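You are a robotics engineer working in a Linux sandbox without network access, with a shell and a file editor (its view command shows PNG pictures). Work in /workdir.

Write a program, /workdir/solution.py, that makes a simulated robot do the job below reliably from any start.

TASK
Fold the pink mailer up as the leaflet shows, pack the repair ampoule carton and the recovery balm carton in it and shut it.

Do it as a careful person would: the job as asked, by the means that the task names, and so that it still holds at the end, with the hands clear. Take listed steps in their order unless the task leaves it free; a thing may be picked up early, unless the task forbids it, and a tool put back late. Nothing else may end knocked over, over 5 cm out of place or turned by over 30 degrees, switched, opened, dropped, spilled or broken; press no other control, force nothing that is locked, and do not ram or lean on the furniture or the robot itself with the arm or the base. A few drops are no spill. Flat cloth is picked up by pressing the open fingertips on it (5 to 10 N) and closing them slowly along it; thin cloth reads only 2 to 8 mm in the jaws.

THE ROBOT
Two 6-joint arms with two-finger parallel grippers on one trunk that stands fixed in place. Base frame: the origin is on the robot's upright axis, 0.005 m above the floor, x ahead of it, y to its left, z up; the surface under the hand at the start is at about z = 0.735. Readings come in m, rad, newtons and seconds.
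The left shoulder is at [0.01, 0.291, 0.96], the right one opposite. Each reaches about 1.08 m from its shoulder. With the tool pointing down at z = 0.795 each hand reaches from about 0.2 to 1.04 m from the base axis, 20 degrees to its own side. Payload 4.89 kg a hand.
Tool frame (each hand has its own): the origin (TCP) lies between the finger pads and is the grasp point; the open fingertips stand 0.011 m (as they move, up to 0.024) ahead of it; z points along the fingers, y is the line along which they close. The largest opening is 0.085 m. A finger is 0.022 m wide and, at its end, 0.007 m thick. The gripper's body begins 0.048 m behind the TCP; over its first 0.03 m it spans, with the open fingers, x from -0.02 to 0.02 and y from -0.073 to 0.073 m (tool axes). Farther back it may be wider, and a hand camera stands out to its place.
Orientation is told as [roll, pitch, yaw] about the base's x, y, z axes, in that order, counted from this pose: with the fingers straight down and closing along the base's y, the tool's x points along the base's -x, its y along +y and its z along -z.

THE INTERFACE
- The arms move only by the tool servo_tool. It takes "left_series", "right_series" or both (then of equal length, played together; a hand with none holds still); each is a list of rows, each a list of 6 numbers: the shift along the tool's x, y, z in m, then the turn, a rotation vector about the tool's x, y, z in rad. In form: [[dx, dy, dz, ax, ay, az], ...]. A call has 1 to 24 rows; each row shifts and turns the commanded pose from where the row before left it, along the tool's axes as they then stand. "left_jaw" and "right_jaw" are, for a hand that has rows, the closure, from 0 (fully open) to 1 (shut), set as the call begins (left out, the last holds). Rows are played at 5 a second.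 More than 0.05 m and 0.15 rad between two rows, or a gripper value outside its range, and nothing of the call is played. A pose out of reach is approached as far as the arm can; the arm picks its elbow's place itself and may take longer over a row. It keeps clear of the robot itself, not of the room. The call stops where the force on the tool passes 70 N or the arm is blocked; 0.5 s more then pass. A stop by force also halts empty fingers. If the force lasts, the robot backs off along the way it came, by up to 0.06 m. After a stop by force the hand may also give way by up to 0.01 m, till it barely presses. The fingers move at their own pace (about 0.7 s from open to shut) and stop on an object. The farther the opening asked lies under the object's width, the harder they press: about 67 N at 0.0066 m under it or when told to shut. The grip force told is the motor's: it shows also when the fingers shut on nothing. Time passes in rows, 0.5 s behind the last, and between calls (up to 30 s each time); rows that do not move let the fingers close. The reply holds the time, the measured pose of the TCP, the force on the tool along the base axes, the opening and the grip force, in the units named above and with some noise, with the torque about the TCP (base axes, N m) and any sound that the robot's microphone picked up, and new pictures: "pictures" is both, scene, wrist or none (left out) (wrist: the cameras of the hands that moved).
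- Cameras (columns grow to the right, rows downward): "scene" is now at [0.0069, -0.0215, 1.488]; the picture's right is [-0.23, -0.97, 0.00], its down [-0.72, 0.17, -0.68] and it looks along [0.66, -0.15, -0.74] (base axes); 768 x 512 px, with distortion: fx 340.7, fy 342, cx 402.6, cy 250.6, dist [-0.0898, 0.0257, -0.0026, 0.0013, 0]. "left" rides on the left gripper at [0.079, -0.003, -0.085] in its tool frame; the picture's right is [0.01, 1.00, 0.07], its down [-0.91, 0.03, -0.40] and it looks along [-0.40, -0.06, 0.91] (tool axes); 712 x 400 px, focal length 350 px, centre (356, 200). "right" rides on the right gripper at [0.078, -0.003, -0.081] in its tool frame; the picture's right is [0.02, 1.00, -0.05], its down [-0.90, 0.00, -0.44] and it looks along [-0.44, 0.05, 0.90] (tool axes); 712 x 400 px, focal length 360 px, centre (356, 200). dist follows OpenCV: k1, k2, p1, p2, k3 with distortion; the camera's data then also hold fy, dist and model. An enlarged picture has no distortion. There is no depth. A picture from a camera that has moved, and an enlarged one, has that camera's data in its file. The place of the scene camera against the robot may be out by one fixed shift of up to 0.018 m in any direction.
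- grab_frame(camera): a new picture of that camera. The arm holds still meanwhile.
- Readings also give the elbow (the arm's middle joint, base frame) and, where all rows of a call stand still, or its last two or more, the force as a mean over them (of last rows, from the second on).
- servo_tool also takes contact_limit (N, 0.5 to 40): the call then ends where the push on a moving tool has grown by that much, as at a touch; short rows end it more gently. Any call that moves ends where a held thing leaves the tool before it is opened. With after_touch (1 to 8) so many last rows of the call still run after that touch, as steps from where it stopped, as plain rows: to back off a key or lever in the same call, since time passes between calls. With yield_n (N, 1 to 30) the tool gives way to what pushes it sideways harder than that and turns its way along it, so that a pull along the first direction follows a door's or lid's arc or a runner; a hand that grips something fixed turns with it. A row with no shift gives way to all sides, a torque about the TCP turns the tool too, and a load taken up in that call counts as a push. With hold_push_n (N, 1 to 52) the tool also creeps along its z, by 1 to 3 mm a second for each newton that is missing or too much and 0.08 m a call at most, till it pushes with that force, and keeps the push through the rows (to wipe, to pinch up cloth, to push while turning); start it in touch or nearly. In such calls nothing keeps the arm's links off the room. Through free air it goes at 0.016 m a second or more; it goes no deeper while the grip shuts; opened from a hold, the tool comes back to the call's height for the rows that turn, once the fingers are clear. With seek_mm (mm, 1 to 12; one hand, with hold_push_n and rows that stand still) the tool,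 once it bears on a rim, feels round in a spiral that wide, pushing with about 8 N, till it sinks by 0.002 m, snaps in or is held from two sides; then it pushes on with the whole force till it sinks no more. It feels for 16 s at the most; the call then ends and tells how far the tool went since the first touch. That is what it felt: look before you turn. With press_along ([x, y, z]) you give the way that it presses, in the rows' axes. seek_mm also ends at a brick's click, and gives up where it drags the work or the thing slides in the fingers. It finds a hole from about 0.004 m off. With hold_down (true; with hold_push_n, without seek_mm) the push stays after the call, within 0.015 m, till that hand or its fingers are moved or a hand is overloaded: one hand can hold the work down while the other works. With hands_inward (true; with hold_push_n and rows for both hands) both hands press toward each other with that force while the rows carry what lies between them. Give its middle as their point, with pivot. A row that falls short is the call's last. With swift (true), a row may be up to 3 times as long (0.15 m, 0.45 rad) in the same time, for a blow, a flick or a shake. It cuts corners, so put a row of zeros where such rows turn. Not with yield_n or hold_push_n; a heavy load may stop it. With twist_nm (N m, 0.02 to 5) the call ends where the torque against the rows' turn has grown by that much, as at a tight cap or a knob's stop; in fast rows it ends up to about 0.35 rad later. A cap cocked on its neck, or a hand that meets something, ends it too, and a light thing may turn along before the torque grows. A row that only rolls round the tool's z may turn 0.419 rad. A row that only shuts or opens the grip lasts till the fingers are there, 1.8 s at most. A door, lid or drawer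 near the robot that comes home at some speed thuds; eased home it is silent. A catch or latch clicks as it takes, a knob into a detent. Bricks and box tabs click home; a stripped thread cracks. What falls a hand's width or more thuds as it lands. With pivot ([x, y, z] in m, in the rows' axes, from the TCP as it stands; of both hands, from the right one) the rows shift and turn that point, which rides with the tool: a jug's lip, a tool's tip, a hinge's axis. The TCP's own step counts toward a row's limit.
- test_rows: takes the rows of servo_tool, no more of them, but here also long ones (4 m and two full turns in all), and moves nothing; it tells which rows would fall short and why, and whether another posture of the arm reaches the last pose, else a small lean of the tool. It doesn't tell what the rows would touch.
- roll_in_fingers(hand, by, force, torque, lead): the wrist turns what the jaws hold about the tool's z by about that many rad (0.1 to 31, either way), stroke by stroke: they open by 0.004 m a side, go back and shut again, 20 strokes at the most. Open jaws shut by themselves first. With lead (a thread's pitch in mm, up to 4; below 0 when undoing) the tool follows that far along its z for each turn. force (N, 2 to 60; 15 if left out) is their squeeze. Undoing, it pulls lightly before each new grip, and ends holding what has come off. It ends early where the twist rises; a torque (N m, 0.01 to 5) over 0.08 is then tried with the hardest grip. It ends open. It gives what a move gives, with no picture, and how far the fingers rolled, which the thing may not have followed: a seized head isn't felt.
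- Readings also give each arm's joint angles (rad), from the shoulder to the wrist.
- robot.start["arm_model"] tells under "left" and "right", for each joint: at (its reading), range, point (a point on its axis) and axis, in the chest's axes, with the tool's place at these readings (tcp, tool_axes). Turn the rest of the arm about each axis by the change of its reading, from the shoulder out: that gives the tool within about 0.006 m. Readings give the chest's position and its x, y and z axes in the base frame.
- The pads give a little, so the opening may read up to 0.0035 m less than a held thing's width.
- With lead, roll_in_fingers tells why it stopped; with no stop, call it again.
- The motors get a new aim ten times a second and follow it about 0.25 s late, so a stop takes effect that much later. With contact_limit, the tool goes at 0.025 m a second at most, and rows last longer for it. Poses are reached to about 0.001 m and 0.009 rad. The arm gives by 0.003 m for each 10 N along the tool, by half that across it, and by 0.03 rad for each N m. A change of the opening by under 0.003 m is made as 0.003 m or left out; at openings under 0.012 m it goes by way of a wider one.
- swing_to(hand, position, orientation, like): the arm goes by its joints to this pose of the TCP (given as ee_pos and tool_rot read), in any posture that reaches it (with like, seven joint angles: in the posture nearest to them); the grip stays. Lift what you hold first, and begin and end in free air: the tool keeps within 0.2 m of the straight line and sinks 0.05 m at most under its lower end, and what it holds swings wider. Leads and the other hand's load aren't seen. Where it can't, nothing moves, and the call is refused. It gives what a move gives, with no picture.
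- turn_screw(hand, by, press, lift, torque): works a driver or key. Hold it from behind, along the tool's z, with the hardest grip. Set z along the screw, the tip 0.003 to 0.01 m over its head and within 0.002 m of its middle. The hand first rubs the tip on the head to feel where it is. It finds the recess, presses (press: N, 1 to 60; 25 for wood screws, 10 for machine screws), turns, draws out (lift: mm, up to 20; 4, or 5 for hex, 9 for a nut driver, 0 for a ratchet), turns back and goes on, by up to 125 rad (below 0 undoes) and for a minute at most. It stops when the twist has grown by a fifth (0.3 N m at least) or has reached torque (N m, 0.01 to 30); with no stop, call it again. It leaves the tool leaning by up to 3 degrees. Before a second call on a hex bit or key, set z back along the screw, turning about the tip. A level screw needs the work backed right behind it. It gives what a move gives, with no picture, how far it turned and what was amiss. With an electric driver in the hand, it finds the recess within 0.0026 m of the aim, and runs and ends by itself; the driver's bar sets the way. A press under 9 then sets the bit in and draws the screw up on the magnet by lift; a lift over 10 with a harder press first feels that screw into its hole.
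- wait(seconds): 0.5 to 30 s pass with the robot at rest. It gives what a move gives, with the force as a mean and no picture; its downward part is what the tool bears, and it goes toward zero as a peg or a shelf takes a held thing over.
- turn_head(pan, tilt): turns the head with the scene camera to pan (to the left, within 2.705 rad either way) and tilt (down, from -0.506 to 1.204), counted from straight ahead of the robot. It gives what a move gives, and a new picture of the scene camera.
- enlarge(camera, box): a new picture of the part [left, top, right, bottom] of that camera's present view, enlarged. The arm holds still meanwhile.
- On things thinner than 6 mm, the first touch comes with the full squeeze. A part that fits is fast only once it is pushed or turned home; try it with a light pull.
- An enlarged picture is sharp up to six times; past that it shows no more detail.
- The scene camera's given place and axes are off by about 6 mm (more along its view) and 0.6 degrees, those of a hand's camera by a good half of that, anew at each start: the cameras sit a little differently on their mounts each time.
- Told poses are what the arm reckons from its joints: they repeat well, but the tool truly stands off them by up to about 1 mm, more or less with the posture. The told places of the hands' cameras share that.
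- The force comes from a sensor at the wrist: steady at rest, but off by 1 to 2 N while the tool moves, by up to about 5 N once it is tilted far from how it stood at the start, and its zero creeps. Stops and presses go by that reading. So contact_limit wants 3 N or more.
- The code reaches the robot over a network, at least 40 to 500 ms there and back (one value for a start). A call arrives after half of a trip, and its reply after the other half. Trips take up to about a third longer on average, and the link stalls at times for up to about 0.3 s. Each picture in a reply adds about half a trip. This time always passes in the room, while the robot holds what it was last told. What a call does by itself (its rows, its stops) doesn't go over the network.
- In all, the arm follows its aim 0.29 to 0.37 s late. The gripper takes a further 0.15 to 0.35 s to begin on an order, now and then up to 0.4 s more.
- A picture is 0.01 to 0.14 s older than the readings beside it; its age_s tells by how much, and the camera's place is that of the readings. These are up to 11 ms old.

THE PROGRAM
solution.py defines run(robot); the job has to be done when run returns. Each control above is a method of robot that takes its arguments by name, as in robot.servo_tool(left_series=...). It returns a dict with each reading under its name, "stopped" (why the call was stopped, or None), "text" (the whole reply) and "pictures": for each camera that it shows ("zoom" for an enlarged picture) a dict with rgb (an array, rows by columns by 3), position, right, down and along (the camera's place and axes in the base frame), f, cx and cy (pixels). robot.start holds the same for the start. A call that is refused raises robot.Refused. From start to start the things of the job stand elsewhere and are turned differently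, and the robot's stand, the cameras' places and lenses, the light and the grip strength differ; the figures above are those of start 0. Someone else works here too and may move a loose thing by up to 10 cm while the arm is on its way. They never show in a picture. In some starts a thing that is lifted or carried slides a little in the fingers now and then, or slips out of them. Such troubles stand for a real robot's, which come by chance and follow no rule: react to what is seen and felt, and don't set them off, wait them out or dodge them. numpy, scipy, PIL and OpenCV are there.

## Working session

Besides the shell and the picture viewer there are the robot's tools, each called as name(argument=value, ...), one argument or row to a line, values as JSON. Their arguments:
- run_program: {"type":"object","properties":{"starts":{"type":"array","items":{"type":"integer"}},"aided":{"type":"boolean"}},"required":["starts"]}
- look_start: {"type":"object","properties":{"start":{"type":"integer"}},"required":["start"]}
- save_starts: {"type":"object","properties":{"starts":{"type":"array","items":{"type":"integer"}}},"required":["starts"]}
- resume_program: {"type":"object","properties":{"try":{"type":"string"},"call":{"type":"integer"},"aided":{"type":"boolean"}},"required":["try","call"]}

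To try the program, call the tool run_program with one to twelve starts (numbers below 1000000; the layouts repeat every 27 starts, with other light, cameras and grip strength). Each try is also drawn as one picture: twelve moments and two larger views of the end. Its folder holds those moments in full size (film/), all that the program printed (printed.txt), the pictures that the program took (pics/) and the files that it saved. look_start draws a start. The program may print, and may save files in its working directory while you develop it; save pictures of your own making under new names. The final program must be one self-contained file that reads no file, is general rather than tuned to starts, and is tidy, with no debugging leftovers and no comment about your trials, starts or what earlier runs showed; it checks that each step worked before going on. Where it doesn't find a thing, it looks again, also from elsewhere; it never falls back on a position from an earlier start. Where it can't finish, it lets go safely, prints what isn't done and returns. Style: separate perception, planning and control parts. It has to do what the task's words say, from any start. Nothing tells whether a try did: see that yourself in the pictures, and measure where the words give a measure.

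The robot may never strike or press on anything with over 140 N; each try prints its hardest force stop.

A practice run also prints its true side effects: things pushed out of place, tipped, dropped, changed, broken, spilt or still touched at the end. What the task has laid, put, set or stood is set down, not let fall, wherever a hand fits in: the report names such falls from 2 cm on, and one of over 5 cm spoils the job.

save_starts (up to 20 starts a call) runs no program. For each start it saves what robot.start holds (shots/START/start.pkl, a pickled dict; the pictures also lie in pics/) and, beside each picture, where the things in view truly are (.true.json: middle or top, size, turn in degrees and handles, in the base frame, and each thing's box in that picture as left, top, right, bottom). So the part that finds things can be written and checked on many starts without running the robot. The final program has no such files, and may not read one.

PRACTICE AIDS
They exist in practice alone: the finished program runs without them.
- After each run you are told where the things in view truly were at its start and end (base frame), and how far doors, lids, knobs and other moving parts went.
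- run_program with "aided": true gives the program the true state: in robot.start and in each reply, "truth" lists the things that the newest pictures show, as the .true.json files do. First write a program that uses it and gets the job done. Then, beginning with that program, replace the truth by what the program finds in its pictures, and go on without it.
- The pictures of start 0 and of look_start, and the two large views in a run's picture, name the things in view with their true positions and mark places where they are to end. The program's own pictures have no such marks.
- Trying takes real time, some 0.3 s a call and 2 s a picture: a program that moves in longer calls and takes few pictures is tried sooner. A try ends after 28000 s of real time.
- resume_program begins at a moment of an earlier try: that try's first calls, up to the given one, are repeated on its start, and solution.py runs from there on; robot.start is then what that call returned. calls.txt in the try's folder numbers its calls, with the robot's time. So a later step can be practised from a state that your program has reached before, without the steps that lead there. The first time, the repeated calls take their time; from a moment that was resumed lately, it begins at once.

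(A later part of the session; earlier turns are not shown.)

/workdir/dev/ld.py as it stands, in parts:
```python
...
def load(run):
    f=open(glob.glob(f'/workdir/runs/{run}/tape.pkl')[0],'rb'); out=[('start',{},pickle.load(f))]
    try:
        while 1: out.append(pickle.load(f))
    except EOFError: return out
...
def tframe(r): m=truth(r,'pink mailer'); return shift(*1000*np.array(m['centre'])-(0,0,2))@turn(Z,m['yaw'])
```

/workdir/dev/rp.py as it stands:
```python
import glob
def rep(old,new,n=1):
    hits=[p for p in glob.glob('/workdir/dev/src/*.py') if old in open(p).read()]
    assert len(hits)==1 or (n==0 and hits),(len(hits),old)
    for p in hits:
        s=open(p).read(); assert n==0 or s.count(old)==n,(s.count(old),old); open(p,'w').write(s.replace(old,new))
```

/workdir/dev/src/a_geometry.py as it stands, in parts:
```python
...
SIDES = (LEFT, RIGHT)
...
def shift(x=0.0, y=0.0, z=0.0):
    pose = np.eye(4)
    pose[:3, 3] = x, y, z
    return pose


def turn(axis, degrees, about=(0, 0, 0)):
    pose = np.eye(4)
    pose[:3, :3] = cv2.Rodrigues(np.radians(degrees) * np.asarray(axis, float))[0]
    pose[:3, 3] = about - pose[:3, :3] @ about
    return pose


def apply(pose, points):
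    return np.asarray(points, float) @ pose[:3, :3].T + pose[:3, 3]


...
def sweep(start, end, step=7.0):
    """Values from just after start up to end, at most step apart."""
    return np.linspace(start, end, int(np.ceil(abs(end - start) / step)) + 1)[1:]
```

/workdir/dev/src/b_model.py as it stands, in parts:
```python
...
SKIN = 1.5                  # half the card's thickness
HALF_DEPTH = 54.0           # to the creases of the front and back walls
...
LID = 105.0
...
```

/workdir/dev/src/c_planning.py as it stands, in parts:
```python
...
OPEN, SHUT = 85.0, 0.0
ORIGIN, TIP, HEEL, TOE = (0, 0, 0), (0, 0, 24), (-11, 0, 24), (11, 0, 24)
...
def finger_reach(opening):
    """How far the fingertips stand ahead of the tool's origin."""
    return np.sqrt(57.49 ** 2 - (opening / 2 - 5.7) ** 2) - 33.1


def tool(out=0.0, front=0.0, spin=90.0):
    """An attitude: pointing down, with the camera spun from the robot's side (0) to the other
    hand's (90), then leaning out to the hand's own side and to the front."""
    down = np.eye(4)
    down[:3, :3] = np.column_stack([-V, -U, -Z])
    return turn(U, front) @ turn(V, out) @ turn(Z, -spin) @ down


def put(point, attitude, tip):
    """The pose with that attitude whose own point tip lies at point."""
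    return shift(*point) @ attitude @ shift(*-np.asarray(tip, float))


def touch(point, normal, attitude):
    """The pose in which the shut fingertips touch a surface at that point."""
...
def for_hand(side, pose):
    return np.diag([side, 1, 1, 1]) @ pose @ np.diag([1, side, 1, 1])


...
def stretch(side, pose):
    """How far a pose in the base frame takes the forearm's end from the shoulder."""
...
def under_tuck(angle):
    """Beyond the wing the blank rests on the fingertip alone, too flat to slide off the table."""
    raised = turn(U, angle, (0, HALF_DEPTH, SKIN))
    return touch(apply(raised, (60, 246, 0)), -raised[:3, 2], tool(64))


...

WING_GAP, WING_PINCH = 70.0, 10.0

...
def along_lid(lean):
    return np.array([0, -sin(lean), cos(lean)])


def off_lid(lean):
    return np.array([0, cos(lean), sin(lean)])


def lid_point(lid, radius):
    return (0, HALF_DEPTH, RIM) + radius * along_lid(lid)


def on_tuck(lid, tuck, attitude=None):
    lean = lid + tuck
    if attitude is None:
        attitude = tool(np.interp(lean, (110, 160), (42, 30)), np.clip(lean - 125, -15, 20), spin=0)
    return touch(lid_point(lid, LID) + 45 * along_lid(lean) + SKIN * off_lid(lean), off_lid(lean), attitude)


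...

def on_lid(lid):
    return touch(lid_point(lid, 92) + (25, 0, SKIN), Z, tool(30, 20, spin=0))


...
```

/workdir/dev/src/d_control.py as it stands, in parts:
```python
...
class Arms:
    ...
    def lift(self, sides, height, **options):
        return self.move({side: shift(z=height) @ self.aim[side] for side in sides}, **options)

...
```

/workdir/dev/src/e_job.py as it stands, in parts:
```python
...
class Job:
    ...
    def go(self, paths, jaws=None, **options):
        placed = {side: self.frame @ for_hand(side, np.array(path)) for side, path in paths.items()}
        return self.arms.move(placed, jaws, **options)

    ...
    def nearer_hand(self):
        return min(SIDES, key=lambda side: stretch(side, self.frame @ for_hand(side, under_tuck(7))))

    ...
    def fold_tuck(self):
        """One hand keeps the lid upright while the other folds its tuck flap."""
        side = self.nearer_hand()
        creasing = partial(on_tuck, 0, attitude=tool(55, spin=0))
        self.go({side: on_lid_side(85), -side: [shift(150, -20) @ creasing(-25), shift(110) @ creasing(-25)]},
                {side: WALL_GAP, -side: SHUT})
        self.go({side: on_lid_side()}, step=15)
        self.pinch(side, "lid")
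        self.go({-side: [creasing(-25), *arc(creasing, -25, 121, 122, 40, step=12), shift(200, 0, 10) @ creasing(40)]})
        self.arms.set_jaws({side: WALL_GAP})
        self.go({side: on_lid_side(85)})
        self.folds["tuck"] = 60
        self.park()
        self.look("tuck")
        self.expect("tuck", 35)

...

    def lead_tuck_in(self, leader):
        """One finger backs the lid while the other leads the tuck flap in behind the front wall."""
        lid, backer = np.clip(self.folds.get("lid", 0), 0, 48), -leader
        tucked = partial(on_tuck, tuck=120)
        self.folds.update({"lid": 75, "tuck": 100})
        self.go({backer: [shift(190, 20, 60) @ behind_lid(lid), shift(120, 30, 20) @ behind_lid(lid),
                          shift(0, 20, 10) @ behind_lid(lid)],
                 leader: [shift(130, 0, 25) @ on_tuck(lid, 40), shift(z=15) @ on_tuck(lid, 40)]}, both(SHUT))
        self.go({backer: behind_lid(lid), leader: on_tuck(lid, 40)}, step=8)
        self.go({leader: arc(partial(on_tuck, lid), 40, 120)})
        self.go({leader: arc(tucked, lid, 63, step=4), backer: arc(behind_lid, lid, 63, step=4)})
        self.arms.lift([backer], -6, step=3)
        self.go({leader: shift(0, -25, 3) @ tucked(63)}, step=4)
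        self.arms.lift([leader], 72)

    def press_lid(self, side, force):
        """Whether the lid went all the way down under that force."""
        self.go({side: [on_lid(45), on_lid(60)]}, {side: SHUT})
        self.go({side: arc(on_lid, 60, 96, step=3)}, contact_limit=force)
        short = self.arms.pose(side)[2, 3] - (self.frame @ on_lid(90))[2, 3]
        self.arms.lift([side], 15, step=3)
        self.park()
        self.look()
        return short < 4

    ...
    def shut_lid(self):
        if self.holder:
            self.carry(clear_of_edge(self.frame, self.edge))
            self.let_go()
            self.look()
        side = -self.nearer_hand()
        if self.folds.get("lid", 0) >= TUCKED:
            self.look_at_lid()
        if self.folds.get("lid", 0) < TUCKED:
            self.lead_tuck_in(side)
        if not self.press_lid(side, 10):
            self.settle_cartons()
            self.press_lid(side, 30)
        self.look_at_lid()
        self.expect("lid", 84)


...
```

```bash
cd /workdir/dev; cp -r src old/src_044b; python3 - <<'E'
from rp import rep
s=open('src/c_planning.py').read()
a=s.index('def on_tuck('); b=s.index('def on_lid(lid)')
s=s[:a]+'''def on_tuck(tuck):
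    return touch(lid_point(0, LID) + 45 * along_lid(tuck) + SKIN * off_lid(tuck), off_lid(tuck), tool(55, spin=0))


def behind_box(gap):
    return touch((55, HALF_DEPTH + SKIN + gap, 38), V, turn(Z, 10) @ tool(62, spin=0))


def astride_tuck(lid, front):
    """One fingertip on the lid and one on the tuck flap, which it folds farther the more the hand leans."""
    point = lid_point(lid, 70) + SKIN * off_lid(lid) - 30 * U
    return put(point, tool(30, front), (HEEL[0], TUCK_GAP / 2, finger_reach(TUCK_GAP)))


def over_tuck(height):
    return shift(0, 9, height - 134.5) @ astride_tuck(0, 0)


'''+s[b:]
open('src/c_planning.py','w').write(s)
rep('WING_GAP, WING_PINCH = 70.0, 10.0','WING_GAP, WING_PINCH, TUCK_GAP = 70.0, 10.0, 42.0')
s=open('src/e_job.py').read()
a=s.index('    def lead_tuck_in('); b=s.index('    def press_lid(')
s=s[:a]+'''    def lead_tuck_in(self, side):
        """One hand backs the box while the other brings the lid down with its tuck flap folded in."""
        self.folds.update({"lid": 75, "tuck": 100})
        self.go({side: [shift(150) @ over_tuck(235), over_tuck(225), over_tuck(200)],
                 -side: [shift(130, 0, 60) @ behind_box(15), shift(70) @ behind_box(15), behind_box(12)]},
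                {side: TUCK_GAP, -side: SHUT})
        self.go({-side: behind_box(0)}, step=4)
        self.go({side: [over_tuck(158), *(astride_tuck(lid, lid - 22) for lid in sweep(18, 64, 4)),
                        astride_tuck(66, 0), astride_tuck(78, 0)]}, step=7)
        self.arms.lift([side], 80)

'''+s[b:]
s=s.replace('''        creasing = partial(on_tuck, 0, attitude=tool(55, spin=0))
''','').replace('creasing','on_tuck').replace("        side = -self.nearer_hand()\n        if self.folds.get(\"lid\"","        side = self.nearer_hand()\n        if self.folds.get(\"lid\"")
open('src/e_job.py','w').write(s)
E
python3 - <<'E'
from ld import *
for L,f in ((0,0),(22,0),(40,18),(64,42),(66,0),(78,0)):
    p=astride_tuck(L,f); P=apply(p,[(-11,21,finger_reach(42)),(-11,-21,finger_reach(42))]); d=P[1]-lid_point(L,105)
    print(L,P.round(1).tolist(),'r',np.hypot(*d[1:]).round(1),'rho',np.hypot(P[1,1]-54,P[1,2]-64.5).round(1))
print(apply(behind_box(0),[TOE,HEEL,(79,0,-85)]))
for run,i in (('044_start1',258),('044_start2',267),('044_start3',260)):
    F=tframe(load(run)[i][2])
    print(run,[[round(stretch(s,F@for_hand(s,p))) for p in (over_tuck(225),over_tuck(200),over_tuck(158),astride_tuck(22,0),astride_tuck(66,0),shift(70)@behind_box(15),behind_box(0),under_tuck(7))] for s in SIDES])
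E
```

```text
0 [[-30.0, 55.5, 134.5], [-30.0, 13.5, 134.5]] r 53.5 rho 80.9
22 [[-30.0, 29.2, 130.0], [-30.0, -12.8, 130.0]] r 42.1 rho 93.6
40 [[-30.0, 10.2, 119.1], [-30.0, -29.8, 106.1]] r 42.1 rho 93.6
64 [[-30.0, -8.3, 96.5], [-30.0, -39.5, 68.4]] r 42.1 rho 93.6
66 [[-30.0, -9.3, 94.3], [-30.0, -51.3, 94.3]] r 15.9 rho 109.5
78 [[-30.0, -14.2, 80.5], [-30.0, -56.2, 80.5]] r 9.4 rho 111.3
[[ 55.82  56.03  36.44]
 [ 52.    77.7   36.44]
 [162.4    5.78  87.61]]
044_start1 [[685, 678, 666, 628, 588, 665, 654, 790], [751, 743, 733, 695, 654, 739, 727, 864]]
044_start2 [[672, 664, 651, 612, 568, 681, 662, 796], [645, 637, 625, 589, 551, 578, 578, 715]]
044_start3 [[705, 697, 685, 646, 603, 720, 701, 835], [753, 746, 736, 700, 662, 707, 705, 843]]
```

```bash
cd /workdir/dev; ls src; wc -l src/*; cat mk.sh
```

```text
a_geometry.py
b_model.py
b_perception.py
c_planning.py
d_control.py
e_job.py
   71 src/a_geometry.py
   69 src/b_model.py
  324 src/b_perception.py
  272 src/c_planning.py
  121 src/d_control.py
  464 src/e_job.py
 1321 total
#!/bin/bash
# mk.sh [max troubles] [try call] [rows per call after replay] [stop at call] : logging build;  mk.sh final : clean build
cd /workdir/dev
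if [ "$1" = final ]; then cat src/*.py > ../solution.py
else { cat src/*.py dv2.py; echo "MAX_TROUBLES = ${1:-1}"; echo "RESUME = ('$2', ${3:-0})"; echo "SLOW, STOP = ${4:-24}, ${5:-99999}"; cat tape.py; } > ../solution.py; fi
python3 -m py_compile ../solution.py
```

```bash
cd /workdir/dev; cat src/a_geometry.py src/b_model.py src/b_perception.py
```

```text
import re
from collections import namedtuple
from contextlib import suppress
from functools import partial

import cv2
import numpy as np
from scipy import ndimage
from scipy.optimize import least_squares
from scipy.spatial.transform import Rotation

# ============================================================================
# Geometry
# ============================================================================

U, V, Z = np.eye(3)
LEFT, RIGHT = -1, 1
SIDES = (LEFT, RIGHT)
HAND = {LEFT: "left", RIGHT: "right"}


class Failure(Exception):
    """A step that could not be made to work."""


def both(value):
    return dict.fromkeys(SIDES, value)


def sin(degrees):
    return np.sin(np.radians(degrees))


def cos(degrees):
    return np.cos(np.radians(degrees))


def heading(vector):
    return np.degrees(np.arctan2(vector[1], vector[0]))


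def wrap(degrees, period=360):
    return (degrees + period / 2) % period - period / 2


def shift(x=0.0, y=0.0, z=0.0):
    pose = np.eye(4)
    pose[:3, 3] = x, y, z
    return pose


def turn(axis, degrees, about=(0, 0, 0)):
    pose = np.eye(4)
    pose[:3, :3] = cv2.Rodrigues(np.radians(degrees) * np.asarray(axis, float))[0]
    pose[:3, 3] = about - pose[:3, :3] @ about
    return pose


def apply(pose, points):
    return np.asarray(points, float) @ pose[:3, :3].T + pose[:3, 3]


def inverse(pose):
    return np.linalg.inv(pose)


def sweep(start, end, step=7.0):
    """Values from just after start up to end, at most step apart."""
    return np.linspace(start, end, int(np.ceil(abs(end - start) / step)) + 1)[1:]


# ============================================================================
# The mailer
# ============================================================================
# Its frame: the origin on the table under the floor's middle, u to the right, v towards the lid.

SKIN = 1.5                  # half the card's thickness
HALF_DEPTH = 54.0           # to the creases of the front and back walls
HALF_WIDTH = 90.7           # to the creases of the outer walls
WALL = 63.0
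RIM = WALL + SKIN
LID = 105.0
EAR_CREASE = 87.5
WING_CREASE = 79.2
TUCKED = 60                 # the lid's angle from which its tuck flap is behind the front wall

Panel = namedtuple("Panel", "parent crease axis outline")


def cut_panels():
    """The flat blank: each panel with the panel it hangs on, its crease and its outline."""
    def panel(parent, crease, axis, outline, mirror=(1, 1)):
        flat = np.array([crease, *outline], float) * mirror
        points = np.column_stack([flat, np.full(len(flat), SKIN)])
        return Panel(parent, points[0], axis, points[1:])

    def whole(half):
        return half + [(-u, v) for u, v in reversed(half)]

    def strip(start, end, half):
        return [(start, -half), (end, -half), (end, half), (start, half)]

    wall = whole([(87.5, 54), (87.5, 117)])
    tuck = whole([(75.5, 222), (75.5, 259), (72.5, 269), (65.5, 276), (56, 278.5)])
    ear = [(87.5, 56.5), (137.5, 56.5), (137.5, 99.5), (112, 114), (87.5, 116)]
    wing = [(79.2, 118.5), (93, 122), (105, 129), (120, 143), (133.3, 164), (133.3, 196), (79.2, 215)]
    inner = [(160.7, -51), (221.5, -48), (221.5, 48), (160.7, 51)]
    panels = {
        "floor": panel(None, (0, 0), U, strip(-90.7, 90.7, 54)),
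        "front": panel("floor", (0, 54), -U, wall, (1, -1)),
        "back": panel("floor", (0, 54), U, wall),
        "lid": panel("back", (0, 117), U, whole([(80.5, 117), (80.5, 222)])),
        "tuck": panel("lid", (0, 222), U, tuck),
    }
    for side, name in HAND.items():
        axis, mirror = -side * V, (side, 1)
        panels.update({
            name + " front ear": panel("front", (87.5, 0), axis, ear, (side, -1)),
            name + " back ear": panel("back", (87.5, 0), axis, ear, mirror),
            name + " wing": panel("lid", (79.2, 0), axis, wing, mirror),
            name + " outer": panel("floor", (90.7, 0), axis, strip(90.7, 153.7, 55), mirror),
            name + " top": panel(name + " outer", (153.7, 0), axis, strip(153.7, 160.7, 51), mirror),
            name + " inner": panel(name + " top", (160.7, 0), axis, inner, mirror),
        })
    return panels


PANELS = cut_panels()


def faces(folds, eye=None):
    """The panels' outlines with the creases folded by these angles: in mid card, or as an eye sees them."""
    placed, outlines = {None: np.eye(4)}, []
    for name, panel in PANELS.items():
        placed[name] = placed[panel.parent] @ turn(panel.axis, folds.get(name, 0), panel.crease)
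        towards = 0 if eye is None else np.sign(apply(inverse(placed[name]), eye)[2])
        outlines.append(apply(placed[name], panel.outline + towards * SKIN * Z))
    return outlines


# ============================================================================
# Perception
# ============================================================================

class View:
    """A picture with its camera, in mm."""

    def __init__(self, picture, camera):
        self.camera = camera
        self.rgb = np.asarray(picture["rgb"], np.float32)
        self.told = shift(*1000 * np.array(picture["position"]))
        axes = np.column_stack([picture[axis] for axis in ("right", "down", "along")])
        self.told[:3, :3] = Rotation.from_matrix(axes).as_matrix()
        self.pose = self.told
        self.focal = np.array([picture["f"], picture.get("fy", picture["f"])])
        self.centre = np.array([picture["cx"], picture["cy"]]) - 0.5
        self.lens = picture.get("dist", (0, 0, 0, 0, 0))

    def mount(self, error):
        """Correct the told pose by a shift and a turn in the camera's own axes."""
        self.pose = self.told @ shift(*error[:3]) @ turn(error[3:], 1)
        return self

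    def project(self, points):
        local = apply(inverse(self.pose), points)
        x, y = np.moveaxis(local[..., :2] / np.maximum(local[..., 2:], 1), -1, 0)
        k1, k2, p1, p2, k3 = self.lens
        r2 = x * x + y * y
        gain = 1 + k1 * r2 + k2 * r2 ** 2 + k3 * r2 ** 3
        bent = (x * gain + 2 * p1 * x * y + p2 * (r2 + 2 * x * x),
                y * gain + p1 * (r2 + 2 * y * y) + 2 * p2 * x * y)
        return np.stack(bent, -1) * self.focal + self.centre

    def sample(self, points):
        """The colours at a grid of points; black outside the picture."""
        return cv2.remap(self.rgb, self.project(points).astype(np.float32), None, cv2.INTER_LINEAR)


def grid(frame, half_u, half_v, step):
    """Points on a frame's ground plane, in rows along u."""
    u, v = np.meshgrid(np.arange(-half_u, half_u + 1, step), np.arange(-half_v, half_v + 1, step))
    return apply(frame, np.dstack([u, v, 0 * u]))


def table_white(view, frame):
    """The colour of the bare table round a frame, which shows the light's cast."""
    colours = view.sample(grid(frame @ shift(y=120), 450, 240, 10)).reshape(-1, 3)
    colours = colours[colours.min(1) > 70]
    if len(colours) < 20:
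        return np.full(3, 200.0)
    ratio = colours[:, 0] / colours[:, 1]
    return np.median(colours[ratio < np.percentile(ratio, 20) + 0.06], axis=0)


def pinkness(view, frame):
    """Per pixel: about 0 on anything grey, 1 or more on the mailer."""
    white = table_white(view, frame)
    return (view.rgb[..., 0] - view.rgb[..., 1] * white[0] / white[1]) / 45


def fill(polygons, shape):
    mask = np.zeros(shape, np.uint8)
    for polygon in polygons:
        cv2.fillPoly(mask, [np.round(np.clip(polygon, -9999, 9999) * 16).astype(np.int32)], 1, shift=4)
    return mask


def pick(image, pixels):
    return cv2.remap(image, np.float32(pixels), None, cv2.INTER_LINEAR, borderMode=cv2.BORDER_REPLICATE)


def eye_in(view, frame):
    return apply(inverse(frame), view.pose[:3, 3])


class Overlay:
    """Compares the mailer's outline with the pink in a view, both thrown onto the table."""

    STEP = 4.0

    def __init__(self, view, frame, half=560):
        self.view, self.frame, self.half = view, frame, half
        points = grid(frame, half, half, self.STEP)
        pink = np.float32(np.clip(pinkness(view, frame), 0, 1))
        hidden = view.sample(points).max(-1) < 45
        self.votes = np.float32(np.where(hidden, 0, 2 * pick(pink, view.project(points)) - 1))
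        # A cut edge in front of other panels shows as a thin line without pink.
        self.scale = view.focal[0] / np.linalg.norm(eye_in(view, frame))
        seams = cv2.morphologyEx(pink, cv2.MORPH_BLACKHAT, np.ones((2 * int(3 * self.scale) + 1,) * 2))
        self.seams = np.maximum(seams - 0.15, 0)

    def shape(self, frame, folds):
        eye = eye_in(self.view, self.frame)
        outlines = [apply(inverse(self.frame) @ frame, face) for face in faces(folds, eye_in(self.view, frame))]
        thrown = [eye[:2] + (face - eye)[:, :2] * eye[2] / np.maximum(eye[2] - face[:, 2:], 20)
                  for face in outlines]
        return fill([(face + self.half) / self.STEP for face in thrown], self.votes.shape)

    def best_frame(self, frame, folds, yaws):
        found = []
        for yaw in yaws:
            shape = self.shape(frame @ turn(Z, yaw), folds)
            left, top, width, height = cv2.boundingRect(shape)
            stamp = np.float32(shape[top:top + height, left:left + width])
            _, score, _, place = cv2.minMaxLoc(cv2.matchTemplate(self.votes, stamp, cv2.TM_CCORR))
            way = self.frame[:3, :2] @ (np.subtract(place, (left, top)) * self.STEP)
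            found.append((score - 0.5 * abs(yaw), shift(*way) @ frame @ turn(Z, yaw)))
        return max(found, key=lambda item: item[0])[1]

    def match(self, frame, folds):
        edges = [np.int32(16 * self.view.project(apply(frame, face))) for face in faces(folds)]
        lines = cv2.polylines(np.zeros_like(self.seams), edges, True, 1, int(3 * self.scale + 1), shift=4)
        return (self.shape(frame, folds) * self.votes).sum() + 0.5 * (lines * self.seams).sum() / self.scale ** 2

    def best_fold(self, frame, folds, name):
        def score(angle):
            return self.match(frame, {**folds, name: angle}) - 0.3 * abs(angle - folds.get(name, 0))

        return max(range(-9, 121, 3), key=score)

    def best_lid(self, frame, folds):
        """The folds with the lid either sprung open or held down by its tuck flap inside the box."""
        states = [{**folds, "lid": lid, "tuck": 60 if lid < TUCKED else 179 - lid} for lid in range(0, 91, 2)]
        return max(states, key=lambda state: self.match(frame, state) + state["lid"])

    def agreement(self, frame, folds):
        """The share of the outline's inside that is pink, of what can be seen of it."""
        votes = self.votes[self.shape(frame, folds) > 0]
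        return (votes > 0).sum() / max((votes != 0).sum(), len(votes) / 2)


def edge_weights(spacing=5.0):
    """Matrices that make points along all panel edges, and their directions, from the corners."""
    corners = np.eye(sum(len(panel.outline) for panel in PANELS.values()))
    points, directions, first = [], [], 0
    for panel in PANELS.values():
        count = len(panel.outline)
        for here, there in zip(range(count), np.roll(range(count), -1)):
            length = np.linalg.norm(panel.outline[there] - panel.outline[here])
            along = (corners[first + there] - corners[first + here]) / length
            for distance in np.arange(3, length - 2, spacing):
                points.append(corners[first + here] + distance * along)
                directions.append(along)
        first += count
    return np.array(points), np.array(directions)


EDGE_POINTS, EDGE_DIRECTIONS = edge_weights()


def corners_in(view, frame, folds):
    return apply(frame, np.vstack(faces(folds, eye_in(view, frame))))


def edge_marks(view, pink, frame, folds, reach):
    """Pair points of the expected outline with the nearest end of the pink, within reach mm."""
    scale = view.focal[0] / np.linalg.norm(eye_in(view, frame))
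    corners = corners_in(view, frame, folds)
    pixels = view.project(EDGE_POINTS @ corners)
    normals = (view.project((EDGE_POINTS + EDGE_DIRECTIONS) @ corners) - pixels) @ [[0, 1], [-1, 0]]
    normals /= np.linalg.norm(normals, axis=1, keepdims=True) + 1e-9
    shape = fill([view.project(apply(frame, face)) for face in faces(folds, eye_in(view, frame))], pink.shape)
    aside = normals * max(4 * scale, 2)
    behind, ahead = pick(np.float32(shape), [pixels - aside, pixels + aside]).round()
    normals *= (behind - ahead)[:, None]
    offsets = np.linspace(-1.5, 1.5, 61) * max(reach * scale, 4)
    profiles = pick(np.clip(pink, 0, 1 if reach > 4 else 3), pixels[:, None] + offsets[:, None] * normals[:, None])
    drops = -ndimage.gaussian_filter1d(profiles, 4, order=1)[:, 10:-10] * 10
    peak = drops.argmax(1)
    good = (drops.max(1) > 0.25) & (peak > 0) & (peak < 40)
    found = pixels + offsets[10 + peak, None] * normals
    return EDGE_POINTS[good], found[good], normals[good] / scale


MOUNT_SPREAD = {"scene": [10.0] * 3 + [0.6] * 3, "left": [3.0] * 3 + [0.35] * 3, "right": [3.0] * 3 + [0.35] * 3}

Fit = namedtuple("Fit", "frame folds mounts misfit")


def fit_outline(views, frame, folds, loose=(), calibrate=False):
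    """Settle the mailer's place and its loose creases, or the cameras' mounts, on the seen edges."""
    cameras = sorted({view.camera for view in views}) if calibrate else []
    spread = np.concatenate([[50, 50, 20] + [3] * len(loose), *(MOUNT_SPREAD[name] for name in cameras)])
    pinks = [np.float32(pinkness(view, frame)) for view in views]

    def unpack(guess):
        guess = guess * spread
        mounts = dict(zip(cameras, guess[3 + len(loose):].reshape(-1, 6)))
        for view in views if calibrate else ():
            view.mount(mounts[view.camera])
        bent = {name: folds.get(name, 0) + more for name, more in zip(loose, guess[3:])}
        return frame @ shift(*guess[:2]) @ turn(Z, guess[2]), {**folds, **bent}, mounts

    def gaps(guess):
        place, angles, _ = unpack(guess)
        return np.concatenate([((view.project(weights @ corners_in(view, place, angles)) - found) * normals).sum(1)
                               for view, (weights, found, normals) in zip(views, marks)])

    def residuals(guess):
        gap = gaps(guess)
        return np.r_[gap / np.hypot(1, 3 * gap / reach), guess]

    guess = np.zeros(len(spread))
    for reach in (24, 16, 10, 6, 4) if calibrate else (12, 7, 4):
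        place, angles, _ = unpack(guess)
        marks = [edge_marks(view, pink, place, angles, reach) for view, pink in zip(views, pinks)]
        guess = least_squares(residuals, guess, max_nfev=15, ftol=1e-4).x
    left = np.abs(gaps(guess))
    return Fit(*unpack(guess), np.median(left) if len(left) > 30 * len(views) else np.inf)


def find_blank(view):
    """The rough place of the flat blank anywhere in front of the robot, or None."""
    ahead = shift(750, 0, 738) @ turn(Z, -90)
    overlay = Overlay(view, ahead, half=720)
    frame = overlay.best_frame(ahead, {}, range(-90, 91, 3))
    return frame if overlay.agreement(frame, {}) > 0.8 else None


def find_mailer(view, frame, folds, creases):
    """The fit of the partly folded mailer near its last place, with these creases sought anew; or None."""
    overlay, folds = Overlay(view, frame), dict(folds)
    for yaws in (range(-40, 41, 4), range(-4, 5, 2)):
        frame = overlay.best_frame(frame, folds, yaws)
        for name in creases:
            folds[name] = overlay.best_fold(frame, folds, name)
    springy = [name for name in ("left outer", "right outer", "back") if 15 < folds.get(name, 0) < 80]
    if folds.get("back", 0) > 15:
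        springy += ["lid", "tuck", "left wing", "right wing"]
    fit = fit_outline([view], frame, folds, sorted({*creases, *springy}))
    return fit if fit.misfit < 1.5 and overlay.agreement(fit.frame, fit.folds) > 0.6 else None


def find_table_edge(views, frame):
    """The frame on the table's front edge nearest to frame, its v into the table; or None."""
    depth, found = 280, []
    for yaw in np.arange(-125, -55, 0.5):
        across = shift(*frame[:3, 3]) @ turn(Z, yaw) @ shift(y=-depth / 2)
        points = grid(across, 300, depth / 2, 1)[:, ::10]
        light = np.hstack([view.sample(points).mean(-1) for view in views])
        rises = np.clip(light[2:] - light[:-2], 0, 60) * (np.roll(light, 4, axis=0)[1:-1] > 0)
        strength = rises.mean(1)
        found.append((strength.max(), across @ shift(y=strength.argmax() + 1 - depth / 2)))
    strength, edge = max(found, key=lambda item: item[0])
    return edge if strength > 8 else None


def purple(red, green, blue):
    return np.minimum(red, blue) - green - 1.5 * np.maximum(red - blue, 0)


def light_green(red, green, blue):
    return green - np.maximum(red, blue)


CARTONS = {"repair ampoule carton": purple, "recovery balm carton": light_green}
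CARTON_HEIGHT = 19.0

Carton = namedtuple("Carton", "frame width length")


def find_carton(view, frame, colour, half=(700, 450)):
    """The largest patch of a carton's colour round a frame, as a box with its length along v; or None."""
    step = 0.5 if max(half) < 200 else 2.0
    points = grid(frame @ shift(z=CARTON_HEIGHT), *half, step)
    tint = colour(*np.moveaxis(view.sample(points) / table_white(view, frame), -1, 0))
    tint = cv2.GaussianBlur(tint, (0, 0), 1 / step)
    broad = cv2.blur(np.clip(tint, -0.05, 0.2), (int(30 / step),) * 2)
    if broad.max() < 0.03:
        return None
    mask = np.uint8(tint > 0.55 * broad.max())
    mask = cv2.morphologyEx(mask, cv2.MORPH_OPEN, np.ones((int(3 / step),) * 2))
    bridge = cv2.getStructuringElement(cv2.MORPH_ELLIPSE, (int(16 / step) + 1,) * 2)
    labels = ndimage.label(cv2.dilate(mask, bridge))[0]
    patch = points[(labels == labels.flat[broad.argmax()]) & (mask > 0)]
    if len(patch) * step ** 2 < 500:
        return None
    _, sides, yaw = cv2.minAreaRect(np.float32(patch[:, :2]))
    yaw = wrap(yaw + 90 * (sides[0] > sides[1]) + 90, 180) - 90
    below = shift(*view.pose[:2, 3], frame[2, 3]) @ turn(Z, yaw)
    local = apply(inverse(below), patch)[:, :2]
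    low, high = local.min(0), local.max(0)
    # A side that faces the camera is seen down to its foot on the table.
    foot = 1 / (1 - CARTON_HEIGHT / eye_in(view, frame)[2])
    low, high = np.where(low > 0, low * foot, low), np.where(high < 0, high * foot, high)
    width, length = high - low
    if not (14 < width < 62 and 70 < length < 120):
        return None
    return Carton(below @ shift(*(low + high) / 2), width, length)


def shows_inside(view, frame, colour):
    """Whether a carton's colour is seen on the box's floor."""
    points = grid(frame @ shift(z=CARTON_HEIGHT), 80, 50, 2)
    tint = colour(*np.moveaxis(view.sample(points) / table_white(view, frame), -1, 0))
    return (cv2.blur(tint, (3, 3)) > 0.03).sum() > 100


class Eyes:
    """Takes pictures and applies what is known of the cameras' mounts."""

    def __init__(self, robot):
        self.robot = robot
        self.mounts = {name: np.zeros(6) for name in MOUNT_SPREAD}
        self.scene = View(robot.start["pictures"]["scene"], "scene")

    def grab(self, camera):
        picture = self.robot.grab_frame(camera=camera)["pictures"][camera]
        return View(picture, camera).mount(self.mounts[camera])

    def turn_head(self, pan, tilt):
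        self.scene = View(self.robot.turn_head(pan=pan, tilt=tilt)["pictures"]["scene"], "scene")

    def zoom(self, points):
        """An enlarged picture of the scene camera that takes in these points."""
        pixels = self.scene.mount(self.mounts["scene"]).project(points)
        whole = np.array(self.scene.rgb.shape[1::-1])
        half = whole / 2 * np.clip(((np.ptp(pixels, axis=0) + 24) / whole).max(), 1 / 6, 0.9)
        middle = np.clip((pixels.min(0) + pixels.max(0)) / 2, half, whole - half)
        box = [int(edge) for edge in (*middle - half, *middle + half)]
        picture = self.robot.enlarge(camera="scene", box=box)["pictures"]["zoom"]
        return View(picture, "scene").mount(self.mounts["scene"])
```

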